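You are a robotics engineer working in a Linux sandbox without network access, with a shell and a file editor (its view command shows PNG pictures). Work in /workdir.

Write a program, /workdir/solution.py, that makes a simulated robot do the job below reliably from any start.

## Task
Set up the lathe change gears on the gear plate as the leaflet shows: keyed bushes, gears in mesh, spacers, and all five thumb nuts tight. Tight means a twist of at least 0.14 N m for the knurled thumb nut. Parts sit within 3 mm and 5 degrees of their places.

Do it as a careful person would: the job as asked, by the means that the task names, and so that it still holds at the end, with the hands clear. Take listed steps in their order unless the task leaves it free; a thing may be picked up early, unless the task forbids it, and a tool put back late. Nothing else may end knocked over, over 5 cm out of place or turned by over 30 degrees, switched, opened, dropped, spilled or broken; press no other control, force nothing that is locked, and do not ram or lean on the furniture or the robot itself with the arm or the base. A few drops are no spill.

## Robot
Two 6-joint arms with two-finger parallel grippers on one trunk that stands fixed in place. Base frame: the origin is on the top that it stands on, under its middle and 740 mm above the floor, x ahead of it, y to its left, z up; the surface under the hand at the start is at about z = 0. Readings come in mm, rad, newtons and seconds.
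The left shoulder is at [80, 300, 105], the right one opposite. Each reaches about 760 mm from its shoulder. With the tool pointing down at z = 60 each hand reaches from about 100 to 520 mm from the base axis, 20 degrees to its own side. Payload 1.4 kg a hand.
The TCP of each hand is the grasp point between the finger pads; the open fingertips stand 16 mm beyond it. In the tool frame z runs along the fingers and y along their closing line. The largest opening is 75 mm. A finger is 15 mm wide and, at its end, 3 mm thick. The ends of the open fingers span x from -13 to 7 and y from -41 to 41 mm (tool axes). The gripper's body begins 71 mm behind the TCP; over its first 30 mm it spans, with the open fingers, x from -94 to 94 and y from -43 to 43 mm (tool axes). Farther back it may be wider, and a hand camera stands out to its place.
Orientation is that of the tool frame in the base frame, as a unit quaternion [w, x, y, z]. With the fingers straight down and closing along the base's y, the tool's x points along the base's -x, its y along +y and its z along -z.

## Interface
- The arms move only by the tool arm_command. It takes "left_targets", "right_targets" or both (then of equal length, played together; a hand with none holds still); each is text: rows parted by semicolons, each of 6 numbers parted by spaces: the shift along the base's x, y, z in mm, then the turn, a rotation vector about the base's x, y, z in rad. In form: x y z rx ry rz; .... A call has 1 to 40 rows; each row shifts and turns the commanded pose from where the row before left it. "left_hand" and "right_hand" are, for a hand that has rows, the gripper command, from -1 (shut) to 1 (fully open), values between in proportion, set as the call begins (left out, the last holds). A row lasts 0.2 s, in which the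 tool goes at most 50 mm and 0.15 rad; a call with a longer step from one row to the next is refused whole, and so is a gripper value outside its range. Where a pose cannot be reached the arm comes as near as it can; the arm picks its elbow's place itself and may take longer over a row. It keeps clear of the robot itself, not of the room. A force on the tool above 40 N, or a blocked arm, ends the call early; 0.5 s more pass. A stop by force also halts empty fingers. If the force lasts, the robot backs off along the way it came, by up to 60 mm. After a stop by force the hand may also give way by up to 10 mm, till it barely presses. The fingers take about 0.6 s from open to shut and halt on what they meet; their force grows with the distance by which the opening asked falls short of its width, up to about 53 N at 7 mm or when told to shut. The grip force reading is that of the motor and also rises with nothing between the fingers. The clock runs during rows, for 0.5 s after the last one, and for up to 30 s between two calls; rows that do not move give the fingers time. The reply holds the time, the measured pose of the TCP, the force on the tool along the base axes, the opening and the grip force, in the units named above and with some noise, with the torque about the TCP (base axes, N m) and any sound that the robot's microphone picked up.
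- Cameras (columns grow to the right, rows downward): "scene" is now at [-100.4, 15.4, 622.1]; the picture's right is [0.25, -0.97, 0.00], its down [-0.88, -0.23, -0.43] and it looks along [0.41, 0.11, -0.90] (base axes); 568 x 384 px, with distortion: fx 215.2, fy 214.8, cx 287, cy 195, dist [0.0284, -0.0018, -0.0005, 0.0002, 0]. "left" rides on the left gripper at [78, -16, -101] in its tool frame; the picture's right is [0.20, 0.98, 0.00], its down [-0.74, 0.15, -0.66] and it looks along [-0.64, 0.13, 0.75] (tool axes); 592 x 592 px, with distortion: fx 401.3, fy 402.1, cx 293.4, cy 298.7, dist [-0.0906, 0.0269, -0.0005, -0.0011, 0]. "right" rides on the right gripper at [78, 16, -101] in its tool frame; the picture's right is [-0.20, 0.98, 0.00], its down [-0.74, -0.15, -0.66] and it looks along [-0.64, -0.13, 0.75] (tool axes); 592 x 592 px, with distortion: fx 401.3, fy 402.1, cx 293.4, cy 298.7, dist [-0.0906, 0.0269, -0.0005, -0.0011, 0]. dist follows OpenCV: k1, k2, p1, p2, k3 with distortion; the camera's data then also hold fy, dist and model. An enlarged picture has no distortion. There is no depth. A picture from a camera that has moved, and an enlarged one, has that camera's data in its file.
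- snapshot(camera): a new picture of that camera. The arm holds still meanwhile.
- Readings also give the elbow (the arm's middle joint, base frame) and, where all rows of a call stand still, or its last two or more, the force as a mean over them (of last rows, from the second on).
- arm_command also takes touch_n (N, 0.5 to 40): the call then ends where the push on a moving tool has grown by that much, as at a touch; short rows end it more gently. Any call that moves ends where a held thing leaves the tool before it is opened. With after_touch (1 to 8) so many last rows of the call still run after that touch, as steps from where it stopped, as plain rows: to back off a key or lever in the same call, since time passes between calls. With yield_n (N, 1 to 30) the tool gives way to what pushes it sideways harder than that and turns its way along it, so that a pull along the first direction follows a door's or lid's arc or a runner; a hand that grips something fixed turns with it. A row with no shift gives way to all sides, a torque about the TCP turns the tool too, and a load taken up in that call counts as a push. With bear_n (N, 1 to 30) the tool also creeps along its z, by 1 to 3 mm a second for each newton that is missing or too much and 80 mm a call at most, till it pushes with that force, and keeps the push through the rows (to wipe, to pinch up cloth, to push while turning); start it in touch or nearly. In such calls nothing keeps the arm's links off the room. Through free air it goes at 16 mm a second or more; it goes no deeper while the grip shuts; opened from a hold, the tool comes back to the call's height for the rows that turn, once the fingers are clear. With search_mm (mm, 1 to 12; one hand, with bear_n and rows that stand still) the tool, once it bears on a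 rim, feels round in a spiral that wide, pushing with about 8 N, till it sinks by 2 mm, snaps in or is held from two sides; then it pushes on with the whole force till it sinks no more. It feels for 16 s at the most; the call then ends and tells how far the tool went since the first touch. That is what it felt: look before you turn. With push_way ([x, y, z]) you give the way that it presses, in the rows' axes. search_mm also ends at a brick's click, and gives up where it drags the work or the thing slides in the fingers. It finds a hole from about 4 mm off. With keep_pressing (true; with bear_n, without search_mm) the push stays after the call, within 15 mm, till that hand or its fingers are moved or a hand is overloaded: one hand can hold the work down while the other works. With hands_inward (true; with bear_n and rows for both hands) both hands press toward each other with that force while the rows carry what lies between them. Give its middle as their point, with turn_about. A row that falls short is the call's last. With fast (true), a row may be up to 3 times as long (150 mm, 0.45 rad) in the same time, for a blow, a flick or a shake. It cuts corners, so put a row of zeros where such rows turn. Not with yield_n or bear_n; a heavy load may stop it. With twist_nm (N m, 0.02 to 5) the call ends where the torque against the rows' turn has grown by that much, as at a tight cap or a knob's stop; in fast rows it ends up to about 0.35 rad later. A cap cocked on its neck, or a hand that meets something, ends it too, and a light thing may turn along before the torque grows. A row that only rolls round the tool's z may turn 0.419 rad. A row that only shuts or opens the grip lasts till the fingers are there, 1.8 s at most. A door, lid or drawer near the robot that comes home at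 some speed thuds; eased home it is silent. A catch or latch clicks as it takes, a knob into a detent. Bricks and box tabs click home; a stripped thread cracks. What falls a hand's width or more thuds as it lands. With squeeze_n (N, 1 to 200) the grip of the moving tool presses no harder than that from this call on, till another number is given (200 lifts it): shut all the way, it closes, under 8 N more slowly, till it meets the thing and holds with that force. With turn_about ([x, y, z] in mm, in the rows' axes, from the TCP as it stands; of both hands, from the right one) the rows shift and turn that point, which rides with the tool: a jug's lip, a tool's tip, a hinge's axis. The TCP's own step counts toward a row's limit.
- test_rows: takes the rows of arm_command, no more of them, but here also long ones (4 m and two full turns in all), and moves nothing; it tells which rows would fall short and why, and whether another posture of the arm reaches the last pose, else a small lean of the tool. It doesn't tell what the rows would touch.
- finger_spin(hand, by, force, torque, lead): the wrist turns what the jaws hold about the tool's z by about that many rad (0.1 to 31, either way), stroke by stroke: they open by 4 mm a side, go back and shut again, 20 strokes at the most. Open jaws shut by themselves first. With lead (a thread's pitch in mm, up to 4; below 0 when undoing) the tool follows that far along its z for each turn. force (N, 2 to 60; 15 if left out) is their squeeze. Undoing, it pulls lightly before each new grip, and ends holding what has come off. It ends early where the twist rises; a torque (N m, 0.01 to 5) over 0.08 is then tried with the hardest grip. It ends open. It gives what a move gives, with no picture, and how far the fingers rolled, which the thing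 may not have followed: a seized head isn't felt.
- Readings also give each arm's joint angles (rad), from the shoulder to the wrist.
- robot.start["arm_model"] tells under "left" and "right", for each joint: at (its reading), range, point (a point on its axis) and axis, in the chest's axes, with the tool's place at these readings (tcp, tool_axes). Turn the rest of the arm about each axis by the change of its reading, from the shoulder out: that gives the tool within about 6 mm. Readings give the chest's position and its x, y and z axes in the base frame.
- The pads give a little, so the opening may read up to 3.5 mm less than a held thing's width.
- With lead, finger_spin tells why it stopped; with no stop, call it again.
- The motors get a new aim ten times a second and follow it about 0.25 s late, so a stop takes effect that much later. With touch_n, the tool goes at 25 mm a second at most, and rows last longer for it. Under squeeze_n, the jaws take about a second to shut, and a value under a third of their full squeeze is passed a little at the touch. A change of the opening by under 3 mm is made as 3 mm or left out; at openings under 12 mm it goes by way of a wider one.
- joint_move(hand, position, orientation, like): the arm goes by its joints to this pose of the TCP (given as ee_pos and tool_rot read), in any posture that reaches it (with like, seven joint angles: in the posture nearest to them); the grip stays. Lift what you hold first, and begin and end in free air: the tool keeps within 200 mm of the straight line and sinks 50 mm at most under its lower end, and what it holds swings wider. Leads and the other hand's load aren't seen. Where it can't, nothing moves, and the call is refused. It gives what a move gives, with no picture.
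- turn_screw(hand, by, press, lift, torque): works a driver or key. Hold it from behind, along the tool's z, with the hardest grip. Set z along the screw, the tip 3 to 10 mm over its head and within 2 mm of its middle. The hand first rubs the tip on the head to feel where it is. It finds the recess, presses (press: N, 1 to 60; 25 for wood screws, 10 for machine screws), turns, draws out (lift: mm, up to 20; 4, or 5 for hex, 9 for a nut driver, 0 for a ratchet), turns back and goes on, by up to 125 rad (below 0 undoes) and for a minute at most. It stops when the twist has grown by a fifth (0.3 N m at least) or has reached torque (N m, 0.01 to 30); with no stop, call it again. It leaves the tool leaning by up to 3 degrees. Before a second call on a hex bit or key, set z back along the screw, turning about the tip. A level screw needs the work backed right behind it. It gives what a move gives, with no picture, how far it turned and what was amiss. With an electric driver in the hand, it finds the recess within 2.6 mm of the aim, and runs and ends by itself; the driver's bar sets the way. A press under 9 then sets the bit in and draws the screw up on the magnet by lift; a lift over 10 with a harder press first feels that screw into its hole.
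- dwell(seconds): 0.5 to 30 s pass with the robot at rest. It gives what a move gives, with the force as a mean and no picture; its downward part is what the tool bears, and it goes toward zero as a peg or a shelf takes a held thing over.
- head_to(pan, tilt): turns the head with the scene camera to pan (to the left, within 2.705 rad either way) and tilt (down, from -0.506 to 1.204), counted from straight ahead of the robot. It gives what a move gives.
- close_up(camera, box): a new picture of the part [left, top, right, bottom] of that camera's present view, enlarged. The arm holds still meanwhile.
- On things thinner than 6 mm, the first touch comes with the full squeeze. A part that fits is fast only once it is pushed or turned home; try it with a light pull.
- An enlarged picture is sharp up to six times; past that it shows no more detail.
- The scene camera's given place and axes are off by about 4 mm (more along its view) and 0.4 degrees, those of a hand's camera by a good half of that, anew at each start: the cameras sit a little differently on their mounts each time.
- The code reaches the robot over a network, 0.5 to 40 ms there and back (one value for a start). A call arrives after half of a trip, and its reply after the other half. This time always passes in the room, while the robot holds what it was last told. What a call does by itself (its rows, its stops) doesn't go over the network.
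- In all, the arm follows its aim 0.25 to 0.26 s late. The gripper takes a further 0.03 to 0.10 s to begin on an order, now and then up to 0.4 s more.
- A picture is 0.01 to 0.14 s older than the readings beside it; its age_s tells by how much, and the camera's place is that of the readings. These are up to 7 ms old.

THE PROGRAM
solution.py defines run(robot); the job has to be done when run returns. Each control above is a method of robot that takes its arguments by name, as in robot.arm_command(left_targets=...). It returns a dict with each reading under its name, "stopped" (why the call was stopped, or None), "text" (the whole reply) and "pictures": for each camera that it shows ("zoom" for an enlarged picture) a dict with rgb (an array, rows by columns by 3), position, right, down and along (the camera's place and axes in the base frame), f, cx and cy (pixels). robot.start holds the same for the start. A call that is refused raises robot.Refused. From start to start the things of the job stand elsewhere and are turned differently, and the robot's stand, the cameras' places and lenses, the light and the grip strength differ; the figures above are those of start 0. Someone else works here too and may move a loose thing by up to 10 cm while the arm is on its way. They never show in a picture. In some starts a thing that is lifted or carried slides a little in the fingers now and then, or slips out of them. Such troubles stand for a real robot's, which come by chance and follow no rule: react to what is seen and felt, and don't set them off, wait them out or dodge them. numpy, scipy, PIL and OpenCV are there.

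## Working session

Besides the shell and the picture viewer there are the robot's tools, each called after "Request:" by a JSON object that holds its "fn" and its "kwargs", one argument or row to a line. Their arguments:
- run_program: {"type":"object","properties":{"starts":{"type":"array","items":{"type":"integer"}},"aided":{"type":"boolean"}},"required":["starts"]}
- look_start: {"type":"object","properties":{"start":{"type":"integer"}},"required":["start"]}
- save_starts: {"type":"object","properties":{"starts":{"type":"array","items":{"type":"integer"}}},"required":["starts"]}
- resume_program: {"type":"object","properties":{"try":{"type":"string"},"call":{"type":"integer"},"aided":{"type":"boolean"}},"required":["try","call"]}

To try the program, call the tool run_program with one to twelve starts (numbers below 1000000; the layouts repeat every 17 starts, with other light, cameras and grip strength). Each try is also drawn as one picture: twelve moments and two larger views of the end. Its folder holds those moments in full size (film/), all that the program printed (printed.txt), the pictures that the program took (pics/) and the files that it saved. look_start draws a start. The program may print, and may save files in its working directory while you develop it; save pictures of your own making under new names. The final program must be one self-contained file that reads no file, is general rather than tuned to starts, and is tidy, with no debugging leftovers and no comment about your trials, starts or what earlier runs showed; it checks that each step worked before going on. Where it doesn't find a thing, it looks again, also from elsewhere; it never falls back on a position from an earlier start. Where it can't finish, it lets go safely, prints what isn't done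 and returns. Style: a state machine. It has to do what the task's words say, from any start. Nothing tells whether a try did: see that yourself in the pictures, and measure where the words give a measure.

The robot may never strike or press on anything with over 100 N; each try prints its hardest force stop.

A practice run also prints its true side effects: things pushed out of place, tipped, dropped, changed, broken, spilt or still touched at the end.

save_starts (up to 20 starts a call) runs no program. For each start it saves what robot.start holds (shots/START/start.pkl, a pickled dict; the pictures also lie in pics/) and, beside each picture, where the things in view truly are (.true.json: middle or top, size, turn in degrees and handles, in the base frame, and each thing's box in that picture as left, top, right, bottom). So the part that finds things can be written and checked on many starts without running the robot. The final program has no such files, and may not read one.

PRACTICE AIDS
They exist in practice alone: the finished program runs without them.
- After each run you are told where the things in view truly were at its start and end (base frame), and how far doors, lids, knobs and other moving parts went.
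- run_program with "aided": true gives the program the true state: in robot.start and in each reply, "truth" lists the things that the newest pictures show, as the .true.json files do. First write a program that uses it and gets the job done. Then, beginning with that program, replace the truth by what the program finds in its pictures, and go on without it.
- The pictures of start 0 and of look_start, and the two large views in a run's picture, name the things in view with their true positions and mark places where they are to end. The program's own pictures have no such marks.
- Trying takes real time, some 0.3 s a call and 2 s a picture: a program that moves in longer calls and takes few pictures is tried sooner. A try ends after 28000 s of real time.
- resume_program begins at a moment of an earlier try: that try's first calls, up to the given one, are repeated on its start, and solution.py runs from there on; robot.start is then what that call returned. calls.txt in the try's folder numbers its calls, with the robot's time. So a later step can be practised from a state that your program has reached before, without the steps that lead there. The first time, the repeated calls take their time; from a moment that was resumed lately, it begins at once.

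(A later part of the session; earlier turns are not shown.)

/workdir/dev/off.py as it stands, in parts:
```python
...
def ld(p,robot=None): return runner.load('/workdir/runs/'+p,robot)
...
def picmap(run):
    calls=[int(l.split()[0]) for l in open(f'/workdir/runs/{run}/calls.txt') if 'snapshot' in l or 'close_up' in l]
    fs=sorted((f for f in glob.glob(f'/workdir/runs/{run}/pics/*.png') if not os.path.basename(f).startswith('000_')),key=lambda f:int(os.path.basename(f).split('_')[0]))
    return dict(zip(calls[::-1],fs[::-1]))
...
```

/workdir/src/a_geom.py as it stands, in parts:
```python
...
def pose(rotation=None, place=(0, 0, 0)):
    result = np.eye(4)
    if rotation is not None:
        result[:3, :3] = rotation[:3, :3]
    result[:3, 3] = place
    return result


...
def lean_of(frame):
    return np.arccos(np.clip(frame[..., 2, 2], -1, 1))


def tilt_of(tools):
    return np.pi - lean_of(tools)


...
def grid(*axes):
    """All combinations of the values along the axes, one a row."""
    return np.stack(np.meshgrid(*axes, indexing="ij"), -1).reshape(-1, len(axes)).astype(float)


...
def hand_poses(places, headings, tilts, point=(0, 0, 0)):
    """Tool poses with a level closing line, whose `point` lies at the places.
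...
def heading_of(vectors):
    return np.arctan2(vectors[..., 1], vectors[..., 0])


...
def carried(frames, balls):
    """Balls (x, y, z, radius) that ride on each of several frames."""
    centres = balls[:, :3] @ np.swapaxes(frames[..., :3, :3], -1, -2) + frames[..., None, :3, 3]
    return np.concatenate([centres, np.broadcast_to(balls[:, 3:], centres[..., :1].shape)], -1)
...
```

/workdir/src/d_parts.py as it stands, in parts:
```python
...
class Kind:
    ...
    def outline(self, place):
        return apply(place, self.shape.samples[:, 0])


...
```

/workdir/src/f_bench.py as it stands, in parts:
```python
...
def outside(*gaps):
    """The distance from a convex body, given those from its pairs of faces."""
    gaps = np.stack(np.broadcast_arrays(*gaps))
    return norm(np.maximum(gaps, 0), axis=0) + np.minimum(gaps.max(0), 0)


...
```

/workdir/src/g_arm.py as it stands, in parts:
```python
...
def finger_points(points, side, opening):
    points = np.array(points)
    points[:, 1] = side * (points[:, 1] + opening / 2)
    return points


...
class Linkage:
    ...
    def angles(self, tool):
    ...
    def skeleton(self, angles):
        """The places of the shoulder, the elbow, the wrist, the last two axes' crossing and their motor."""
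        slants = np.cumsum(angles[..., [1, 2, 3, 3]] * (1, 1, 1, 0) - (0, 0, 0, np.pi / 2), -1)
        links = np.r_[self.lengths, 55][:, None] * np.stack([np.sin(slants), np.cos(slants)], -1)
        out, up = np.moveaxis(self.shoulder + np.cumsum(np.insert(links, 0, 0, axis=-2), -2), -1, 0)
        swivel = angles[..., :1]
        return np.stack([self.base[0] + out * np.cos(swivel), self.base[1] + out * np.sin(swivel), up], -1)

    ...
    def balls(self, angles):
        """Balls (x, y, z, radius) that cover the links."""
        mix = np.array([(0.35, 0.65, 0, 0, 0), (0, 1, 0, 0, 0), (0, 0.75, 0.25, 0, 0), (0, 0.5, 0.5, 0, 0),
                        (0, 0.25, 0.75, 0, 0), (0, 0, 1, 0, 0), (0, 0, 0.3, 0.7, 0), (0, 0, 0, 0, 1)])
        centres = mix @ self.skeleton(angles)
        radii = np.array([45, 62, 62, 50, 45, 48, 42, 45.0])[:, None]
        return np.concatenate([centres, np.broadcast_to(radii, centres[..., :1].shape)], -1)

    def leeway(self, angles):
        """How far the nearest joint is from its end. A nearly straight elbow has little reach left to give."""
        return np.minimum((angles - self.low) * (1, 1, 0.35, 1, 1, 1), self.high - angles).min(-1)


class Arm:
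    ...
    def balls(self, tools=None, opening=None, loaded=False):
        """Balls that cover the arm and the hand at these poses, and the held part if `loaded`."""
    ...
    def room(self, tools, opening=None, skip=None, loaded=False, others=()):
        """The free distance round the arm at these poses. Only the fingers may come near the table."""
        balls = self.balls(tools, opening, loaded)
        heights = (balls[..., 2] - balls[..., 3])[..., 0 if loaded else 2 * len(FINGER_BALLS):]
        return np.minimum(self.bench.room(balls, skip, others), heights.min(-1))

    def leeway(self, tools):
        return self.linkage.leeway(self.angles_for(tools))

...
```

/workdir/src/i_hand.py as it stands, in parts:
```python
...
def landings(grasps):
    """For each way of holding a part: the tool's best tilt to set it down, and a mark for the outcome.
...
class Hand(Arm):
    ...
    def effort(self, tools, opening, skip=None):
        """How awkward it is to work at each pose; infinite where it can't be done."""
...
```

```bash
cd /workdir; ./lg 027_start17 0 90
```

```text
[0 0s] == find_fixtures bush on stud 1 t0 c0 m145
[1 0s] fixtures 0.8319870759289176 0.8172043010752689
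[1 0s] == clear_view bush on stud 1 t4 c2 m178
[6 13s] head 0.7554697554697555 [1.09 -7.47 0.16 0.4 -0.31 -0.08]
[9 15s] head 0.8194993412384717 [3.49 6.36 -0.69 -0.07 -0.16 -0.02]
[12 17s] head 0.726552179656539 [0.92 1.53 -0.6 -0.12 -0.03 -0. ]
[15 18s] head 0.8125836680053548 [0.18 0. -0.14 -0.11 -0.02 -0.03]
[15 18s] head seat [-5.68 -0.8 -0.49 -0.28 0.02 0.21] [-4.06 -4.35 0.02 -0. ]
[15 18s] == survey bush on stud 1 t19 c3 m178
[60 53s] mount left 0.9858585858585859 [-0.35 -0.58 -0.05 0.12 -0.09 -0.28]
[61 53s] plate 0.87 640 [-4.56 -3.72 -2.82 -1.98 -0.1 0.97]
[64 59s] plate 0.81 506 [-0.34 -2.74 -0.88 -0.37 0.36 -0.3 ]
[67 67s] plate 0.87 584 [0.9 1.1 1.83 0.1 -0.23 -0.13]
[67 67s] errors [-0.11 -0.06 0.14 -1.68 0.54 0.94 0.14 -0.14 0.25] [-5.71 -2.18 -0.2 0. -0. 0.36 0.24 -0.01 -0. ]
[70 71s] == begin_step bush on stud 1 t104 c26 m184
[70 71s] == choose bush on stud 1 t104 c26 m184
[70 71s] choice left 4.0 0 None [448.33 35.49 13.5 ] [-0.51 0.76 0.93 1.45 0. -1.94] tilt 0.00 lean 0 15.7 29.7
[70 71s] == approach bush on stud 1 t104 c27 m184
[73 78s] see bush sh 0.89 lk 0.81 key 2.99 308 [-4.27 -1.54 0.37 0.26 -0.01 1.58]
[74 78s] == take bush on stud 1 t109 c27 m184
[77 84s] see bush sh 0.95 lk 0.81 key 3.18 307 [0.39 0.9 -0.05 0.29 -0.02 -0.01]
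[82 96s] at grasp [0.26 0.04 -0.92 0.01 0.11 0.14]
[83 97s] gripped 14.4 53.4
[85 99s] see bush sh 0.95 lk 0.47 key 3.36 203 [0.05 0.26 0.8 0.15 -0.02 -0.11]
[85 99s] == put_on bush on stud 1 t125 c28 m184
[89 107s] DROPPED [308.19 259.75 103.49] 46
[92 109s] TRUTH [([321.0, 367.0, 10.0], 102)]
[93 112s] SETBACK injected drop
[93 112s] == recover bush on stud 1 t135 c28 m184
[98 116s] plate 0.86 254 [-1.27 -1.44 -0.57 -0. 0.46 -0.37]
[98 116s] == check bush on stud 1 t139 c28 m184
[99 116s] see bush sh 0.22 lk 0.09 key 0.53 255 [-6.09 -1.31 7.08 -0.79 -2.05 128.99]
[100 116s] see bush sh 0.26 lk 0.11 key 0.56 266 [6.06 -3.76 -0.68 1.32 0.36 -59.46]
[101 116s] see bush sh 0.24 lk 0.05 key 0.94 279 [3.22 -2.59 -4.15 -0.29 1.12 -107.15]
[102 116s] see bush sh 0.17 lk 0.03 key 0.73 305 [6.64 -0.06 -2.44 0.85 1.17 -5.52]
[103 116s] see bush sh 0.16 lk 0.04 key -0.12 305 [7.16 1.96 -4.23 -0.09 -0.47 -3.56]
[104 116s] see bush sh 0.27 lk 0.11 key 0.22 282 [2.85 -0.75 10.09 14.95 -2.27 -1.92]
[105 116s] see bush sh 0.29 lk 0.13 key 0.38 303 [-2.06 3.35 -3.27 7.72 -5.58 35.97]
[106 116s] see bush sh 0.24 lk 0.09 key 0.09 305 [1.59 -7.58 1.73 11.6 -1.78 -2.45]
[107 116s] see bush sh 0.26 lk 0.05 key 0.84 282 [6.33 -4.95 -7.07 9.82 1.12 -52.59]
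[108 116s] see bush sh 0.14 lk 0.06 key 0.11 304 [5.97 -5.26 0.58 -5.9 -3.55 -1.21]
[108 116s] == survey bush on stud 1 t150 c31 m184
[155 155s] mount right 0.9877049180327869 [-3.28 -1.75 4.37 -0.28 -0.09 0.34]
[156 155s] plate 0.87 564 [-28.21 -15. 13.98 -0.84 5.6 -0.14]
[159 160s] plate 0.87 652 [0.38 1.5 2.52 0.38 -0.35 -0.28]
[162 167s] plate 0.88 512 [-0.31 1.75 -0.74 0.18 0.51 -0.13]
[162 167s] errors [-0.31 0.64 -0.23 3.58 -2.7 -1.15 0.59 0.02 0.28] [10.11 1.31 0.36 -0. -0. 0.12 -0.13 -0.23 -0. ]
[165 169s] comb [294.17 247.03 70. ] [666 389 577 523 308 900 285 784 427 263 700 308 601 48 219 484 333 692 155 989 649 843 9 262 0]
[166 169s] fallen? bush [294.17 247.03 70. ] 0.32+0.28 229 [309.66 311.04 42.42] 111
[167 169s] fallen? bush [272.56 280.69 30. ] 0.46+0.57 250 [323.01 361.42 5.64] 142
[168 169s] fallen? bush [323.01 361.42 5.64] 0.64+0.66 247 [323.89 367.86 11.03] 106
[168 169s] == begin_step bush on stud 1 t226 c54 m209
[168 169s] == choose bush on stud 1 t226 c54 m209
[168 169s] choice left 13.3 2 None [323.89 367.86 11.03] [0.36 0.16 1.83 1.12 0.04 -0.91] tilt 0.05 lean 105 15.7 29.7
[169 182s] == approach bush on stud 1 t230 c54 m209
[172 187s] fallen? bush [323.89 367.86 11.03] 0.79+0.66 251 [322. 366.09 10.02] 102
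[173 187s] fallen? bush [322. 366.09 10.02] 0.81+0.65 251 [322.03 366.05 10.22] 101
[174 187s] == take bush on stud 1 t240 c57 m209
[176 193s] see bush sh 0.83 lk 0.75 key 1.11 239 [0.21 -0.1 0.42 0.25 -0.07 -0.08]
[181 206s] at grasp [-0.68 -0.21 -0.35 0. 0.07 -0.13]
[182 207s] gripped 14.6 52.4
[183 209s] == set_aside bush on stud 1 t254 c57 m209
[183 209s] aside [280. 500. 13.07] 92 0.30000000000000115
[186 218s] down 6 0.48044371817246656
[190 225s] == choose bush on stud 1 t268 c58 m209
[190 225s] choice left 5.8 1 None [293.04 496.51 12.7 ] [0.47 0.55 1.41 1.44 0.22 0.71] tilt 0.33 lean 91 15.7 29.7
[190 225s] == approach bush on stud 1 t268 c58 m209
[193 228s] fallen? bush [293.04 496.51 12.7 ] 0.76+0.62 265 [296.88 496.55 12.14] 103
[194 228s] fallen? bush [296.88 496.55 12.14] 0.79+0.59 265 [296.74 496.58 12.35] 103
[194 228s] == choose bush on stud 1 t274 c61 m209
[194 228s] choice left 13.3 2 None [296.88 496.55 12.14] [0.62 0.26 1.7 1.11 -0.08 0.84] tilt 0.10 lean 102 15.7 29.7
[194 228s] == approach bush on stud 1 t274 c61 m209
[197 234s] see bush sh 0.80 lk 0.69 key 1.40 249 [0.62 1.38 0.13 39.83 -9.11 -8.79]
[198 234s] == take bush on stud 1 t277 c61 m209
[200 237s] see bush sh 0.84 lk 0.74 key 0.96 240 [-0.27 -0.03 -0.09 1.01 -0.41 -0.16]
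[204 247s] at grasp [0.06 -0.48 0.1 -0.24 -0.06 0.13]
[205 248s] gripped 14.6 53.0
[206 250s] == set_aside bush on stud 1 t287 c61 m209
[206 250s] aside [280. 500. 13.07] 92 0.3000000000000007
[209 258s] down 6 0.9813840377888816
[213 265s] == choose bush on stud 1 t299 c61 m209
[213 265s] choice left 5.8 1 None [293.04 496.51 12.7 ] [0.47 0.55 1.41 1.44 0.22 0.71] tilt 0.33 lean 91 15.7 29.7
[213 265s] == approach bush on stud 1 t299 c61 m209
[216 267s] fallen? bush [293.04 496.51 12.7 ] 0.73+0.61 266 [295.03 496.43 12.15] 103
[217 267s] fallen? bush [295.03 496.43 12.15] 0.77+0.59 265 [294.88 496.42 12.44] 103
[217 267s] == choose bush on stud 1 t306 c65 m209
[217 267s] choice left 13.3 2 None [294.88 496.42 12.44] [0.62 0.25 1.7 1.11 -0.08 0.84] tilt 0.10 lean 102 15.7 29.7
[217 267s] == approach bush on stud 1 t306 c65 m209
[220 273s] see bush sh 0.80 lk 0.71 key 1.42 249 [0.61 1.28 -0.03 39.83 -8.9 -8.75]
[221 273s] == take bush on stud 1 t309 c65 m209
```

```bash
cd /workdir; cat dev/off.py; cat src/a_geom.py; ls runs/027_start17/st | sort -n | head -30 | tr '\n' ' '
```

```text
from util import *
os.chdir('/workdir')
import runner
from k_job import *
class S:
    def P(s,*a): print(*a)
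runner.spy=S()
def ld(p,robot=None): return runner.load('/workdir/runs/'+p,robot)
import functools
@functools.cache
def picmap(run):
    calls=[int(l.split()[0]) for l in open(f'/workdir/runs/{run}/calls.txt') if 'snapshot' in l or 'close_up' in l]
    fs=sorted((f for f in glob.glob(f'/workdir/runs/{run}/pics/*.png') if not os.path.basename(f).startswith('000_')),key=lambda f:int(os.path.basename(f).split('_')[0]))
    return dict(zip(calls[::-1],fs[::-1]))
def drops():
    out=[]
    for s in (17,19,24,26):
        for e in pickle.load(open(f'/workdir/runs/026_start{s}/drops.pkl','rb')):
            t=[x for x in e['truth'] if e['mid'] is not None and (x['centre']==e['mid']).all()]
            e['tilt']=t[0]['tilt'] if t else None;e['s']=s;e['K']=next(k for k in KINDS if k.name==e['kind'])
            e['views']=[(picmap(f'026_start{s}')[n],w,c) for n,w,c in e['views']];out.append(e)
    return out
"""Sets up the lathe change gears on the gear plate, as the leaflet shows.

Lengths are in mm and angles in rad. A pose is a 4 x 4 matrix.
"""
import itertools
from collections import Counter
from contextlib import suppress
from dataclasses import dataclass, field

import cv2
import numpy as np
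from scipy import ndimage
from scipy.sparse.csgraph import dijkstra
from scipy.spatial.distance import cdist
from scipy.spatial.transform import Rotation

# ---------------------------------------------------------------- geometry

DEG = np.pi / 180
UP = np.array([0.0, 0.0, 1.0])
FINGERS_DOWN = np.diag([-1.0, 1.0, -1.0])
norm = np.linalg.norm


def turn(vector):
    return cv2.Rodrigues(np.asarray(vector, float))[0]


def turn_z(angle):
    c, s = np.cos(angle), np.sin(angle)
    return np.array([[c, -s, 0], [s, c, 0], [0, 0, 1]])


def turn_vector(matrix):
    return Rotation.from_matrix(matrix[:3, :3]).as_rotvec()


def pose(rotation=None, place=(0, 0, 0)):
    result = np.eye(4)
    if rotation is not None:
        result[:3, :3] = rotation[:3, :3]
    result[:3, 3] = place
    return result


def upright(x, y, z=0.0, yaw=0.0):
    return pose(turn_z(yaw), (x, y, z))


def inverse(frame):
    return np.linalg.inv(frame)


def apply(frame, points):
    return np.asarray(points, float) @ frame[:3, :3].T + frame[:3, 3]


def nudge(step):
    """The pose of a small step: a shift, then a rotation vector."""
    return pose(turn(step[3:]), step[:3])


def step_of(frame):
    return np.r_[frame[:3, 3], turn_vector(frame)]


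def offset(goal, start):
    """The shift and the turn, in the outer axes, that lead from start to goal."""
    return np.r_[goal[:3, 3] - start[:3, 3], turn_vector(goal[:3, :3] @ start[:3, :3].T)]


def shifted(frame, step):
    """The frame after a shift and, if given, a turn in the outer axes."""
    rotation = turn(step[3:]) @ frame[:3, :3] if len(step) > 3 else frame
    return pose(rotation, frame[:3, 3] + step[:3])


def raised(frame, height):
    return poses(frame[..., :3, :3], frame[..., :3, 3] + height * UP)


def yaw_of(frame):
    return np.arctan2(frame[..., 1, 0] - frame[..., 0, 1], frame[..., 0, 0] + frame[..., 1, 1])


def lean_of(frame):
    return np.arccos(np.clip(frame[..., 2, 2], -1, 1))


def tilt_of(tools):
    return np.pi - lean_of(tools)


def wrap(angle, period=2 * np.pi):
    return (angle + period / 2) % period - period / 2


def unit(vectors):
    return vectors / np.maximum(norm(vectors, axis=-1, keepdims=True), 1e-12)


def ring(radius, count, first=0.0, last=2 * np.pi):
    angles = np.linspace(first, last, count, endpoint=last - first < 6.28)
    return radius * np.c_[np.cos(angles), np.sin(angles)]


def at_height(points, z):
    return np.c_[points, np.full(len(points), float(z))]


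def grid(*axes):
    """All combinations of the values along the axes, one a row."""
    return np.stack(np.meshgrid(*axes, indexing="ij"), -1).reshape(-1, len(axes)).astype(float)


def nearest_rotation(matrix):
    u, _, v = np.linalg.svd(matrix)
    return u @ v


def poses(rotations, places):
    result = np.zeros(rotations.shape[:-2] + (4, 4))
    result[..., :3, :3], result[..., :3, 3], result[..., 3, 3] = rotations, places, 1
    return result


def hand_poses(places, headings, tilts, point=(0, 0, 0)):
    """Tool poses with a level closing line, whose `point` lies at the places.

    The camera looks along the heading; a positive tilt swings the fingers from down toward it.
    """
    headings, tilts = np.broadcast_arrays(headings, tilts)
    rotations = Rotation.from_euler("ZY", np.stack([headings, np.pi - tilts], -1)).as_matrix()
    return poses(rotations, places - rotations @ point if np.ndim(point) == 1 else
                 places - np.einsum("nij,nj->ni", rotations, point))


def heading_of(vectors):
    return np.arctan2(vectors[..., 1], vectors[..., 0])


def hand_heading(tools):
    return heading_of(tools[..., :2, 1]) - np.pi / 2


def carried(frames, balls):
    """Balls (x, y, z, radius) that ride on each of several frames."""
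    centres = balls[:, :3] @ np.swapaxes(frames[..., :3, :3], -1, -2) + frames[..., None, :3, 3]
    return np.concatenate([centres, np.broadcast_to(balls[:, 3:], centres[..., :1].shape)], -1)
def note(*a): pass  #X
def deg(x): return np.r_[x[:3], x[3:] / DEG]  #D
0_find_fixtures.pkl 1_clear_view.pkl 15_survey.pkl 70_approach.pkl 70_begin_step.pkl 70_choose.pkl 74_take.pkl 85_put_on.pkl 93_recover.pkl 98_check.pkl 108_survey.pkl 168_begin_step.pkl 168_choose.pkl 169_approach.pkl 174_take.pkl 183_set_aside.pkl 190_approach.pkl 190_choose.pkl 194_approach.pkl 194_choose.pkl 198_take.pkl 206_set_aside.pkl 213_approach.pkl 213_choose.pkl 217_approach.pkl 217_choose.pkl 221_take.pkl 227_set_aside.pkl 234_approach.pkl 234_choose.pkl 
```

```bash
cd /workdir/dev; cat > /tmp/t.py <<'E'
from off import *
np.set_printoptions(precision=2,suppress=True,linewidth=150)
j=ld('027_start17/st/194_choose.pkl')
part=[p for p in j.bench.loose if not p.stands][0]
print(part.middle,lean_of(part.pose)/DEG)
kind=BUSH;tilts=np.arange(-np.pi,np.pi,.07)
for height in (18,15,21):
  g=hand_poses(height*UP,*grid(np.array([0,np.pi])+heading_of(part.pose[2]),tilts).T,PAD)
  tools=part.pose@g
  floor=kind.outline(part.pose)[:,2].min()
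  fingers=np.vstack([finger_points(FINGER_BALLS[:12], side, 15.7 + 2) for side in (-1, 1)])
  low=(carried(tools, fingers) @ (0, 0, 1, -1)).min(1)-floor
  x, y, z, radii = np.moveaxis(carried(g, fingers), -1, 0)
  fl=(outside(np.hypot(x, y) - kind.radius, z - FLANGE, -z) - radii).min(1)
  t,m=landings(g)
  h=j.hands[0]
  ef=h.effort(tools,29.7,part)
  for i in np.nonzero(tilt_of(tools)<.83)[0][::2]:
    print(height,i,'tilt %.2f low %.1f fl %.1f land %.2f mark %.2f ef %.1f'%(tilt_of(tools[i]),low[i],fl[i],t[i],m[i],ef[i]),'lee %.2f'%h.leeway(tools[i]),h.linkage.angles(tools[i]))
  break
print(h.linkage.low,h.linkage.high)
E
python /tmp/t.py 2>&1 | tail -40 || true; PYTHONPATH=/workdir/dev python /tmp/t.py
```

```text
Traceback (most recent call last):
  File "/tmp/t.py", line 1, in <module>
    from off import *
ModuleNotFoundError: No module named 'off'Traceback (most recent call last):
  File "/tmp/t.py", line 1, in <module>
    from off import *
  File "/workdir/dev/off.py", line 1, in <module>
    from util import *
  File "/workdir/dev/util.py", line 3, in <module>
    from c_vision import *
  File "/workdir/src/c_vision.py", line 1, in <module>
    from b_shape import *
  File "/workdir/src/b_shape.py", line 1, in <module>
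    from a_geom import *
  File "/workdir/src/a_geom.py", line 10, in <module>
    import cv2
ModuleNotFoundError: No module named 'cv2'
```

```bash
cd /workdir/dev; echo $PYTHONPATH; cp /tmp/t.py t_.py; python t_.py
```

```text
[296.88 496.55  12.14] 102.81937553673927
18 8 tilt 0.79 low 2.1 fl -3.2 land 0.55 mark 4.01 ef inf lee 0.24 [ 1.2   0.17  2.23  0.59 -0.78 -1.78]
18 10 tilt 0.65 low 2.8 fl -3.5 land -0.65 mark 2.19 ef 3.1 lee 0.20 [ 1.14  0.11  2.19  0.68 -0.63 -1.83]
18 12 tilt 0.51 low 2.8 fl -4.1 land -0.65 mark 2.05 ef 2.9 lee 0.15 [ 1.07  0.08  2.14  0.78 -0.49 -1.89]
18 14 tilt 0.37 low 3.0 fl -4.3 land -0.55 mark 2.01 ef 2.9 lee 0.09 [ 1.    0.06  2.07  0.88 -0.34 -1.94]
18 16 tilt 0.23 low 3.3 fl -4.2 land -0.40 mark 2.02 ef inf lee 0.03 [ 0.92  0.07  2.    0.97 -0.21 -2.01]
18 18 tilt 0.09 low 3.6 fl -3.8 land -0.30 mark 2.02 ef inf lee -0.04 [ 0.85  0.11  1.92  1.08 -0.08 -2.08]
18 20 tilt 0.05 low 3.7 fl -3.0 land -0.15 mark 2.01 ef inf lee -0.11 [ 0.77  0.16  1.83  1.18  0.04 -2.15]
18 22 tilt 0.19 low 3.2 fl -1.8 land 0.00 mark 2.00 ef inf lee -0.19 [ 0.7   0.23  1.73  1.3   0.15 -2.23]
18 24 tilt 0.33 low 2.7 fl -0.3 land 0.15 mark 2.01 ef inf lee -0.27 [ 0.64  0.32  1.62  1.42  0.25 -2.31]
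18 26 tilt 0.47 low 2.4 fl 1.5 land 0.30 mark 2.02 ef inf lee -0.35 [ 0.58  0.42  1.51  1.55  0.33 -2.4 ]
18 28 tilt 0.61 low 2.2 fl 3.3 land -0.65 mark 0.53 ef inf lee -0.44 [ 0.53  0.53  1.4   1.69  0.41 -2.49]
18 30 tilt 0.75 low 2.1 fl 5.3 land -0.65 mark 0.39 ef inf lee -0.53 [ 0.49  0.64  1.28  1.84  0.46 -2.58]
18 149 tilt 0.81 low 1.9 fl 6.7 land 0.75 mark 0.24 ef inf lee -0.18 [0.39 0.98 0.97 1.9  0.43 0.45]
18 151 tilt 0.67 low 2.8 fl 6.9 land 0.75 mark 0.38 ef inf lee -0.04 [0.41 0.86 1.09 1.76 0.37 0.52]
18 153 tilt 0.53 low 2.8 fl 7.2 land 0.75 mark 0.52 ef inf lee 0.10 [0.43 0.73 1.21 1.63 0.31 0.58]
18 155 tilt 0.39 low 3.0 fl 7.6 land -0.20 mark 2.01 ef inf lee 0.23 [0.46 0.62 1.33 1.5  0.24 0.65]
18 157 tilt 0.25 low 3.2 fl 7.6 land -0.05 mark 2.00 ef 2.2 lee 0.35 [0.5  0.51 1.44 1.39 0.16 0.71]
18 159 tilt 0.11 low 3.6 fl 6.4 land 0.10 mark 2.01 ef 1.6 lee 0.47 [0.54 0.4  1.55 1.27 0.07 0.76]
18 161 tilt 0.03 low 3.8 fl 5.4 land 0.25 mark 2.02 ef 1.2 lee 0.51 [ 0.59  0.3   1.65  1.17 -0.02  0.81]
18 163 tilt 0.17 low 3.2 fl 4.1 land 0.35 mark 2.02 ef 1.4 lee 0.55 [ 0.65  0.22  1.75  1.06 -0.13  0.86]
18 165 tilt 0.31 low 2.8 fl 2.1 land 0.50 mark 2.01 ef 1.7 lee 0.58 [ 0.72  0.14  1.84  0.97 -0.25  0.91]
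18 167 tilt 0.45 low 2.5 fl 0.3 land 0.65 mark 2.00 ef 1.9 lee 0.61 [ 0.79  0.08  1.93  0.87 -0.38  0.96]
18 169 tilt 0.59 low 2.2 fl -1.2 land 0.75 mark 2.04 ef 2.2 lee 0.64 [ 0.86  0.04  2.01  0.78 -0.52  1.  ]
18 171 tilt 0.73 low 2.1 fl -2.3 land 0.75 mark 2.18 ef 2.7 lee 0.67 [ 0.94  0.01  2.09  0.69 -0.66  1.04]
[-3.02 -1.54  0.15 -1.3  -1.54 -2.06] [2.58 2.06 2.81 1.78 1.54 2.06]
```

```bash
cd /workdir; ./lg 027_start24 60 400 | grep -v " see \| plate \|align\|lower\|fallen?" | head -60
```

```text
[61 83s] TRUTH [([361.0, -59.0, 14.0], 0), ([309.0, -265.0, 10.0], 102)]
[61 83s] SETBACK injected drop
[61 83s] == recover bush on stud 1 t96 c21 m210
[66 93s] == check bush on stud 1 t102 c21 m210
[76 93s] == survey bush on stud 1 t112 c24 m210
[123 130s] mount left 0.9959919839679359 [2.06 -0.02 -2.08 0.02 -0.25 0.05]
[130 142s] errors [0.37 0.55 -0.21 1.12 0.92 2.75 0.11 0.02 0.31] [2.17 -1.86 0.25 0. -0. 0.52 0.16 -0.27 -0. ]
[133 146s] comb [285.51 -254.69 20. ] [1037 1028 277 483 1022 686 107 348 536 725 813 483 372 0 365 321 207 479 451 176 151 0 591 598 77 126 0 283 147 0]
[135 146s] == begin_step bush on stud 1 t185 c40 m243
[135 146s] == choose bush on stud 1 t185 c40 m243
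[135 146s] choice right 13.9 2 None [312. -263.76 11.81] [0.12 0.09 1.91 1.04 -0.02 0.2 ] tilt 0.11 lean 102 15.7 29.7
[136 158s] == approach bush on stud 1 t190 c41 m276
[141 164s] == take bush on stud 1 t201 c45 m276
[145 176s] at grasp [0.08 -0.32 0.4 -0.15 0.01 -0.22]
[146 176s] gripped 15.6 57.3
[147 178s] == set_aside bush on stud 1 t208 c45 m276
[147 178s] aside [320. -440. 13.08] 92 0.3000000000000007
[150 186s] down 6 0.32765398868842865
[154 193s] == choose bush on stud 1 t220 c45 m276
[154 193s] choice right 7.0 1 None [333.04 -436.51 12.71] [-0.19 0.52 1.46 1.35 -0.37 -0.38] tilt 0.42 lean 91 15.7 29.7
[154 193s] == approach bush on stud 1 t220 c45 m276
[158 196s] == choose bush on stud 1 t230 c49 m276
[158 196s] choice right 13.3 2 None [333.45 -436.69 13.41] [-0.41 0.26 1.7 1.1 0.06 -0.62] tilt 0.11 lean 102 15.7 29.7
[158 196s] == approach bush on stud 1 t230 c49 m276
[162 202s] == take bush on stud 1 t233 c49 m276
[167 214s] at grasp [0.46 -0.5 0.23 -0.08 -0.07 -0.22]
[168 214s] gripped 15.6 57.5
[169 216s] == set_aside bush on stud 1 t244 c49 m276
[169 216s] aside [320. -440. 13.08] 92 0.3000000000000007
[172 224s] down 6 0.4939774370010248
[176 231s] == choose bush on stud 1 t256 c50 m276
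[176 231s] choice right 7.0 1 None [333.04 -436.51 12.71] [-0.19 0.52 1.46 1.35 -0.37 -0.38] tilt 0.42 lean 91 15.7 29.7
[176 231s] == approach bush on stud 1 t257 c50 m276
[180 234s] == choose bush on stud 1 t264 c53 m276
[180 234s] choice right 13.3 2 None [334.73 -436.13 13.09] [-0.4 0.26 1.69 1.1 0.06 -0.66] tilt 0.10 lean 102 15.7 29.7
[180 234s] == approach bush on stud 1 t264 c53 m276
[184 240s] == take bush on stud 1 t267 c54 m276
[191 257s] at grasp [0.04 0.46 0.17 0. 0.06 0.08]
[192 258s] gripped 16.0 57.2
[193 260s] == set_aside bush on stud 1 t278 c54 m276
[193 260s] aside [320. -440. 13.08] 92 0.3000000000000007
[196 267s] down 6 -0.32165799437858666
[200 274s] == choose bush on stud 1 t289 c54 m276
[200 274s] choice right 7.0 1 None [333.04 -436.51 12.71] [-0.19 0.52 1.46 1.35 -0.37 -0.38] tilt 0.42 lean 91 15.7 29.7
[200 274s] == approach bush on stud 1 t289 c54 m276
[204 277s] == choose bush on stud 1 t296 c58 m276
[204 277s] choice right 13.3 2 None [335.88 -437.06 13.23] [-0.4 0.27 1.68 1.11 0.06 -0.65] tilt 0.11 lean 102 15.7 29.7
[204 277s] == approach bush on stud 1 t296 c58 m276
[208 283s] == take bush on stud 1 t299 c58 m276
[213 294s] at grasp [-0.05 -0.33 0.05 -0.03 -0.03 -0.27]
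[214 295s] gripped 16.0 57.0
[215 297s] == set_aside bush on stud 1 t308 c58 m276
[215 297s] aside [320. -440. 13.08] 92 0.30000000000000027
[218 304s] down 6 -0.1216615977646125
[222 311s] == choose bush on stud 1 t319 c58 m276
[222 311s] choice right 7.0 1 None [333.04 -436.51 12.71] [-0.19 0.52 1.46 1.35 -0.37 -0.38] tilt 0.42 lean 91 15.7 29.7
[222 311s] == approach bush on stud 1 t319 c58 m276
[226 314s] == choose bush on stud 1 t327 c62 m276
[226 314s] choice right 13.3 2 None [336.24 -437.59 13.1 ] [-0.41 0.27 1.68 1.1 0.07 -0.65] tilt 0.11 lean 102 15.7 29.7
[226 314s] == approach bush on stud 1 t327 c62 m276
```

```bash
cd /workdir; ./lg 027_start26 60 600 | grep -v " see \| plate \|align\|lower\|fallen?\|stroke\|nut at\|tighten\|== \(appr\|choose\|begin\|rel\|check\)\|gripped 2[23]" | cut -c1-140| head -90
```

```text
[62 84s] TRUTH []
[62 84s] SETBACK injected drop
[62 84s] == recover bush on stud 1 t100 c22 m207
[77 92s] == survey bush on stud 1 t117 c26 m207
[121 120s] comb [371.67 208.88 70. ] [741 368 587 956 746 788 411 450 815 1041 1066 1519 288 656 1198 244 1238 933 636 630 498 531 815 1218 
[137 120s] choice left 14.5 2 None [491.45 197.19 12.3 ] [-0.25 0.81 0.85 1.37 -0.03 0.26] tilt 0.11 lean 102 15.7 29.7
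[142 156s] == take bush on stud 1 t226 c69 m209
[148 172s] at grasp [-0.57 -0.22 -1.15 0.04 0.19 -0.09]
[149 173s] gripped 14.7 52.9
[150 175s] == set_aside bush on stud 1 t236 c70 m209
[150 175s] aside [120. 0. 13.08] 92 0.30000000000000115
[154 188s] down 6 0.9030050512614984
[158 194s] choice right 4.5 1 None [116.51 -13.04 12.71] [1.4 -0.25 2.32 0.45 -0.05 0.07] tilt 0.63 lean 91 15.7 29.7
[163 212s] mount right 0.9291497975708503 [-0.24 -1.06 0.81 0.11 -0.13 -0.19]
[170 222s] errors [-0.46 0.72 0.37 0.6 -0.48 3.66 -0.35 0.33 0.33] [-2.51 -0.14 0.28 -0. -0. 1.5 -0.11 -0.95 0. ]
[174 226s] choice right 5.6 1 None [116.78 -14.09 11.16] [1.39 -0.23 2.3 0.47 -0.04 0.06] tilt 0.60 lean 102 15.7 29.7
[178 230s] == take bush on stud 1 t283 c75 m249
[182 239s] at grasp [-0.32 0.18 0.81 0.07 0.01 0.11]
[183 240s] gripped 14.6 53.0
[184 242s] == set_aside bush on stud 1 t291 c75 m249
[184 242s] aside [120. 0. 6.23] 30 0.6499999999999999
[187 252s] down 6 1.0467603321253298
[191 259s] choice left 3.0 0 None [120. 0. 13.5] [-1.48 0.3 1.64 1.2 -0. 0.81] tilt 0.00 lean 0 15.7 29.7
[197 275s] == take bush on stud 1 t322 c80 m278
[202 289s] at grasp [0.2 -0.56 0.08 -0.02 0.25 -0.07]
[203 290s] gripped 14.2 52.8
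[205 292s] == put_on bush on stud 1 t332 c80 m278
[227 327s] PLACED bush on stud 1 [0.39 0.04 -0.5 0.26 -0.42 -0.57]
[227 327s] choice left 3.6 0 None [185.37 -43.4 13.5 ] [-1.31 0.52 1.33 1.29 -0. 0.84] tilt 0.00 lean 0 15.7 29.7
[231 332s] == take bush on stud 2 t376 c83 m278
[237 346s] at grasp [-0.18 -0.02 0.09 -0.08 -0.04 -0.15]
[238 347s] gripped 14.2 53.2
[240 349s] == put_on bush on stud 2 t388 c83 m278
[244 359s] DROPPED [301.59 71.12 85.22] 53
[247 361s] TRUTH [([416.0, 2.0, 10.0], 102), ([385.0, 252.0, 36.0], 0), ([267.0, -137.0, 14.0], 0)]
[248 364s] SETBACK injected drop
[248 364s] == recover bush on stud 2 t402 c84 m278
[263 369s] == survey bush on stud 2 t420 c88 m278
[307 398s] comb [281.96 79.03 30. ] [265 401 677 645 170 653 761 652 444 518 459 181 349 956 737 388 247 261 478 961 382 70 537 615 1332 193
[335 398s] choice left 15.0 2 None [412.65 0.7 14.81] [-0.65 0.58 1.26 0.94 -0.32 0.69] tilt 0.48 lean 101 15.7 29.7
[340 454s] == take bush on stud 2 t597 c153 m278
[346 471s] at grasp [0.14 -0.03 0.15 -0.04 -0.13 -0.2 ]
[347 472s] gripped 14.1 53.2
[348 474s] == set_aside bush on stud 2 t608 c154 m278
[348 474s] aside [120. -20. 13.08] 92 0.6500000000000012
[351 482s] down 6 3.1549791127729137
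[355 490s] choice right 4.7 1 None [116.51 -33.04 12.71] [1.38 -0.28 2.31 0.56 -0.04 0.06] tilt 0.56 lean 91 15.7 29.7
[360 506s] choice right 6.9 1 None [115.48 -36.88 10.89] [1.37 -0.34 2.38 0.5 -0.01 0.02] tilt 0.60 lean 102 15.7 29.7
[364 512s] == take bush on stud 2 t641 c160 m278
[372 532s] SETBACK the fingers don't get down round the bush
[372 532s] == recover bush on stud 2 t652 c160 m278
[374 538s] == survey bush on stud 2 t655 c160 m278
[374 538s] choice right 10.7 1 None [115.25 -37.1 11.13] [1.37 -0.33 2.37 0.51 -0.02 0.02] tilt 0.60 lean 101 15.7 29.7
[378 540s] == take bush on stud 2 t657 c161 m278
[387 561s] ! arm_command ['stops so far: 1, the hardest at 40 N', 'stopped in row 3 (right hand): the force on the tool passed its limit at 
[387 561s] SETBACK the right arm did not get through: stopped in row 3 (right hand): the force on the tool passed its limit at 40 N (the rea
[387 561s] == recover bush on stud 2 t671 c161 m278
[388 562s] ! arm_command ['stops so far: 1, the hardest at 40 N'] None
[389 568s] ! arm_command ['stops so far: 1, the hardest at 40 N'] None
[389 568s] == survey bush on stud 2 t675 c161 m278
[389 568s] choice left 13.5 2 None [115.8 -37.1 11. ] [-1.46 0.51 1.36 1.29 0.01 0.35] tilt 0.02 lean 101 15.7 29.7
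[390 574s] ! arm_command ['stops so far: 1, the hardest at 40 N'] None
[391 582s] ! arm_command ['stops so far: 1, the hardest at 40 N'] None
[392 583s] ! arm_command ['stops so far: 1, the hardest at 40 N'] None
[394 583s] == take bush on stud 2 t686 c162 m278
[395 586s] ! arm_command ['stops so far: 1, the hardest at 40 N'] None
[397 588s] ! arm_command ['stops so far: 1, the hardest at 40 N'] None
[398 591s] ! arm_command ['stops so far: 1, the hardest at 40 N'] None
[399 594s] ! arm_command ['stops so far: 1, the hardest at 40 N'] None
[399 594s] at grasp [-0.38 0.02 -0.11 -0.09 0.12 -0.48]
[400 595s] ! arm_command ['stops so far: 1, the hardest at 40 N'] None
[400 595s] gripped 14.2 52.9
[401 597s] ! arm_command ['stops so far: 1, the hardest at 40 N'] None
[401 597s] == set_aside bush on stud 2 t696 c162 m278
[401 597s] aside [120. -20. 13.11] 92 0.1500000000000008
[402 599s] ! arm_command ['stops so far: 1, the hardest at 40 N'] None
[403 602s] ! arm_command ['stops so far: 1, the hardest at 40 N'] None
[404 605s] ! arm_command ['stops so far: 1, the hardest at 40 N'] None
[404 605s] down 6 0.09658760002081834
[405 607s] ! arm_command ['stops so far: 1, the hardest at 40 N'] None
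[406 608s] ! arm_command ['stops so far: 1, the hardest at 40 N'] None
[407 611s] ! arm_command ['stops so far: 1, the hardest at 40 N'] None
[408 612s] ! arm_command ['stops so far: 1, the hardest at 40 N'] None
[408 612s] choice right 3.9 1 None [123.49 -33.03 12.6 ] [1.1 -0.34 2.43 0.42 0.49 -0.57] tilt 0.78 lean 92 15.7 29.7
[409 621s] ! arm_command ['stops so far: 1, the hardest at 40 N'] None
[410 628s] ! arm_command ['stops so far: 1, the hardest at 40 N'] None
[411 629s] ! arm_command ['stops so far: 1, the hardest at 40 N'] None
[413 629s] choice right 5.0 1 None [120.68 -32.16 10.38] [1.09 -0.35 2.47 0.36 0.51 -0.57] tilt 0.81 lean 102 15.7 29.7
[414 633s] ! arm_command ['stops so far: 1, the hardest at 40 N'] None
[415 633s] ! arm_command ['stops so far: 1, the hardest at 40 N'] None
```

```bash
cd /workdir; awk '{n=substr($1,2)+0; if(n>=360&&n<=389)print}' runs/027_start26/log.txt | sed 's/  */ /g' | cut -c1-330; ls runs/027_start26 runs/027_start26/film; grep -n "^\[*\(368\|369\|370\|371\|372\|385\|386\|387\)" runs/027_start26/replies.txt | cut -c1-600 | head; cat dev/rec.py
```

```text
[360 506s] fallen? keyed bush [115.3 -37.19 11.02] 0.81+0.70 285 [115.48 -36.88 10.89] 102
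[360 506s] == choose keyed bush on stud 2 t637 c159 m278
[360 506s] choice right 6.9 1 None [115.48 -36.88 10.89] [ 1.37 -0.34 2.38 0.5 -0.01 0.02] tilt 0.60 lean 102 15.7 29.7
[360 506s] == approach keyed bush on stud 2 t638 c159 m278
[363 512s] see keyed bush sh 0.71 lk 0.74 key 0.64 286 [ 0.66 -0.22 0.28 -25.52 -110.06 -24.77]
[364 512s] == take keyed bush on stud 2 t641 c160 m278
[365 515s] settle [-0.24 0.19 1.41 -0.16 0.32 0.04]
[366 515s] see keyed bush sh 0.82 lk 0.74 key -0.06 305 [-0.86 0. -0.12 -0.99 -2.16 -0.5 ]
[369 523s] settle [-1.89 -2.41 3.78 -0.76 0.46 0.58]
[370 526s] settle [-1.19 -2.81 2.98 -1.03 0.22 0.06]
[371 529s] settle [-1.09 -2.71 2.38 -1.19 0.57 0.09]
[372 532s] settle [-1.19 -2.21 3.28 -0.65 0.5 0.16]
[372 532s] SETBACK the fingers don't get down round the keyed bush
[372 532s] == recover keyed bush on stud 2 t652 c160 m278
[374 538s] == survey keyed bush on stud 2 t655 c160 m278
[374 538s] == begin_step keyed bush on stud 2 t655 c160 m278
[374 538s] == choose keyed bush on stud 2 t655 c160 m278
[374 538s] choice right 10.7 1 None [115.25 -37.1 11.13] [ 1.37 -0.33 2.37 0.51 -0.02 0.02] tilt 0.60 lean 101 15.7 29.7
[374 538s] == approach keyed bush on stud 2 t655 c160 m278
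[377 540s] see keyed bush sh 0.72 lk 0.74 key 0.74 286 [ 0.04 -0.04 0.38 35.32 150.64 33.13]
[378 540s] == take keyed bush on stud 2 t657 c161 m278
[379 543s] settle [ 3.99 10.19 -13.15 3.55 -1.58 -0.54]
[380 546s] settle [ 0.49 0.89 -0.75 0.08 -0.29 -0.25]
[381 546s] see keyed bush sh 0.81 lk 0.74 key -0.04 306 [ 0.54 0.04 -0.52 -1.16 -3.2 -0.88]
[384 554s] settle [-1.03 -2.23 3.2 -0.96 0.44 0.02]
[385 557s] settle [-2.23 -1.63 3.6 -0.65 0.62 0.44]
[386 560s] settle [-1.53 -1.93 3.3 -0.64 0.39 0.11]
[387 561s] ! arm_command ['stops so far: 1, the hardest at 40 N', 'stopped in row 3 (right hand): the force on the tool passed its limit at 40 N (the readings are from after the stop); the commanded pose is now the measured one'] stopped in row 3 (right hand): the force on the tool passed its limit at 40 N (the readings are from
[387 561s] SETBACK the right arm did not get through: stopped in row 3 (right hand): the force on the tool passed its limit at 40 N (the readings are from after the stop); the commanded pose is now the measured one
[387 561s] == recover keyed bush on stud 2 t671 c161 m278
[388 562s] ! arm_command ['stops so far: 1, the hardest at 40 N'] None
[389 568s] ! arm_command ['stops so far: 1, the hardest at 40 N'] None
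[389 568s] == survey keyed bush on stud 2 t675 c161 m278
[389 568s] == begin_step keyed bush on stud 2 t675 c161 m278
[389 568s] == choose keyed bush on stud 2 t675 c161 m278
[389 568s] choice left 13.5 2 None [115.8 -37.1 11. ] [-1.46 0.51 1.36 1.29 0.01 0.35] tilt 0.02 lean 101 15.7 29.7
runs/027_start26:
calls.txt
film
film.png
locates.pkl
log.txt
pics
printed.txt
replies.txt
solution.py
src
st

runs/027_start26/film:
00_0s.png
01_31s.png
02_84s.png
03_136s.png
04_222s.png
05_353s.png
06_460s.png
07_599s.png
08_738s.png
09_847s.png
10_1053s.png
11_1229s.png
import pickle,time,numpy as np
np.set_printoptions(precision=2,suppress=True,linewidth=200)
class Spy:
    """records calls; passes through"""
    def __init__(s,robot):
        s._r=robot;s.start=robot.start;s.Refused=robot.Refused;s.n=0;s.pics=0;s.f=open('log.txt','w');s.calls=open('replies.txt','w');s.clock=0
    def P(s,*a): print('[%d %.0fs]'%(s.n,s.clock),*a,file=s.f,flush=True)
    def __getattr__(s,name):
        def f(**k):
            s.n+=1;s.pics+=name in('snapshot','close_up');r=getattr(s._r,name)(**k);s.clock=r.get('clock',s.clock)
            print('==',s.n,name,{a:(b if len(str(b))<60 else str(b)[:40]+'..%d'%(str(b).count(';')+1)) for a,b in k.items()},'\n'+r['text'],file=s.calls,flush=True)
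            extra=[l for l in r['text'].split('\n') if not l.startswith(('clock','left_','right_','chest','head pan','left joints allow','right joints allow','taken','every row is in')) and 'times; it has' not in l]
            if extra or r['stopped']: s.P('   !',name,extra,r['stopped'])
            return r
        return f
```

```bash
cd /workdir; awk '/^== /{n=$2} n>=367&&n<=372||n==379||n==386||n==387' runs/027_start26/replies.txt | grep "^==\|right_ee\|right_wrist\|right_joint\|right_mom" | cut -c1-150; cd dev; cat > t_.py <<'E'
from off import *
m=picmap('027_start26')
print({k:os.path.basename(v) for k,v in m.items() if 355<k<395})
E
python t_.py
```

```text
== 367 arm_command {'right_targets': '0.68502 2.69308 -1.76534 -0.01565 0.0046..6'} 
right_ee_pos: [113.9, -51.0, 52.6]
right_wrist_force: [-0.3, -1.2, 0.5]
right_moment: [-0.04, 0.01, 0.03]
right_joint angles: [1.363, -0.447, 0.0, 2.541, 0.414, 1.566, -0.049]
== 368 arm_command {'right_targets': '1.11037 2.98837 -2.17551 -0.01248 0.0054..14'} 
right_ee_pos: [115.1, -42.6, 27.4]
right_wrist_force: [-0.5, -0.3, 8.3]
right_moment: [-1.23, 0.29, 0.02]
right_joint angles: [1.363, -0.344, 0.0, 2.581, 0.291, 1.562, -0.052]
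== 369 arm_command {'right_targets': '1.30053 2.63619 0.02221 -0.01668 0.00728..11'} 
right_ee_pos: [114.3, -42.1, 28.2]
right_wrist_force: [0.8, 2.7, 7.8]
right_moment: [-1.32, 0.45, 0.13]
right_joint angles: [1.367, -0.349, 0.0, 2.583, 0.288, 1.56, -0.052]
== 370 arm_command {'right_targets': '3.19149 5.05031 -3.75847 -0.00332 -0.000..11'} 
right_ee_pos: [115.0, -42.5, 27.4]
right_wrist_force: [1.8, 0.4, 14.7]
right_moment: [-2.35, 0.89, 0.25]
right_joint angles: [1.367, -0.344, 0.0, 2.581, 0.288, 1.569, -0.049]
== 371 arm_command {'right_targets': '2.49149 5.45031 -2.95847 0.00138 0.00355..11'} 
right_ee_pos: [115.1, -42.4, 26.8]
right_wrist_force: [0.7, 0.0, 21.2]
right_moment: [-3.25, 1.02, 0.24]
right_joint angles: [1.363, -0.339, 0.0, 2.581, 0.288, 1.562, -0.049]
== 372 arm_command {'right_targets': '2.39149 5.35031 -2.35847 0.00406 -0.0025..11'} 
right_ee_pos: [115.0, -41.9, 27.7]
right_wrist_force: [1.8, 0.2, 30.1]
right_moment: [-4.59, 1.45, 0.29]
right_joint angles: [1.363, -0.346, 0.0, 2.585, 0.283, 1.56, -0.049]
== 379 arm_command {'right_targets': '0.63355 2.74157 -6.63943 0.00330 -0.0007..12'} 
right_ee_pos: [117.3, -42.8, 42.3]
right_wrist_force: [0.3, 0.7, -0.8]
right_moment: [0.0, -0.01, -0.02]
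right_joint angles: [1.374, -0.449, 0.0, 2.621, 0.265, 1.592, -0.045]
== 386 arm_command {'right_targets': '3.53731 4.26281 -3.58758 -0.00538 -0.003..11'} 
right_ee_pos: [115.2, -41.6, 27.6]
right_wrist_force: [0.7, 0.2, 19.4]
right_moment: [-3.06, 0.97, 0.13]
right_joint angles: [1.365, -0.344, 0.0, 2.583, 0.283, 1.564, -0.047]
== 387 arm_command {'right_targets': '2.83731 4.56281 -3.28758 -0.00556 0.0005..11'} 
right_ee_pos: [116.8, -35.6, 24.2]
right_wrist_force: [1.2, -0.7, 0.2]
right_moment: [-0.06, 0.03, 0.02]
right_joint angles: [1.361, -0.316, 0.0, 2.588, 0.239, 1.56, -0.051]
{393: '434_zoom.png', 381: '421_zoom.png', 377: '417_zoom.png', 366: '405_zoom.png', 363: '402_zoom.png', 360: '398_zoom.png', 359: '397_zoom.png'}
```

```bash
cd /workdir/dev; cat > t_.py <<'E'
from off import *
np.set_printoptions(precision=1,suppress=True,linewidth=150)
j=ld('027_start26/st/364_take.pkl')
h=j.hand;t=j.plan.tool
b=h.balls(t,29.7)
r=j.bench.room(b[:,None],j.plan.part)
for i in np.argsort(r)[:8]: print(i,b[i],r[i])
print(h.linkage.skeleton(h.linkage.angles(t)), h.linkage.base)
print(b[42:])
E
python t_.py; grep -n "^36[0-9]\|^37[0-2]" ../runs/027_start26/calls.txt | cut -c1-80
```

```text
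48 [  67.8 -169.1   57.9   17. ] 1.5675036571709455
49 [  77.4 -145.8   79.9    9. ] 39.834315015884584
34 [ 93.7 -41.5  42.1   7. ] 47.988605845606855
37 [ 90.3 -42.7  59.   10. ] 48.17430856068303
36 [ 86.8 -58.   48.2  10. ] 48.482629697224056
33 [ 91.1 -52.7  34.1   7. ] 48.945125769896435
35 [ 96.5 -29.5  50.6   7. ] 49.006359495486564
39 [ 81.  -65.2  69.1  17. ] 49.20885567370205
[[  64.  -280.3  105.1]
 [  46.1 -366.5  353.9]
 [  91.9 -145.9  240.6]
 [ 100.4 -104.6  179.6]
 [ 109.6  -60.3  210.9]] [  59.9 -299.9]
[[  80.4  -75.9   86.1   19. ]
 [ 131.   -87.8   86.1   19. ]
 [  92.7  -23.1  123.7   19. ]
 [ 143.4  -34.9  123.6   19. ]
 [ 109.1  -67.5  131.6   38. ]
 [ 102.5  -95.6  166.3   34. ]
 [  67.8 -169.1   57.9   17. ]
 [  77.4 -145.8   79.9    9. ]
 [  88.3 -121.1  103.1    9. ]
 [  52.3 -336.4  266.8   45. ]
 [  46.1 -366.5  353.9   62. ]
 [  57.5 -311.4  325.6   62. ]
 [  69.  -256.2  297.3   50. ]
 [  80.4 -201.1  268.9   45. ]
 [  91.9 -145.9  240.6   48. ]
 [  97.9 -117.   197.9   42. ]
 [ 109.6  -60.3  210.9   45. ]]
360:360 508.0 s close_up
361:361 511.1 s arm_command
362:362 511.9 s arm_command
363:363 511.9 s close_up
364:364 512.3 s test_rows
365:365 515.3 s arm_command
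366:366 515.3 s close_up
367:367 517.3 s arm_command
368:368 520.7 s arm_command
369:369 523.4 s arm_command
370:370 526.1 s arm_command
371:371 528.9 s arm_command
372:372 531.6 s arm_command
```

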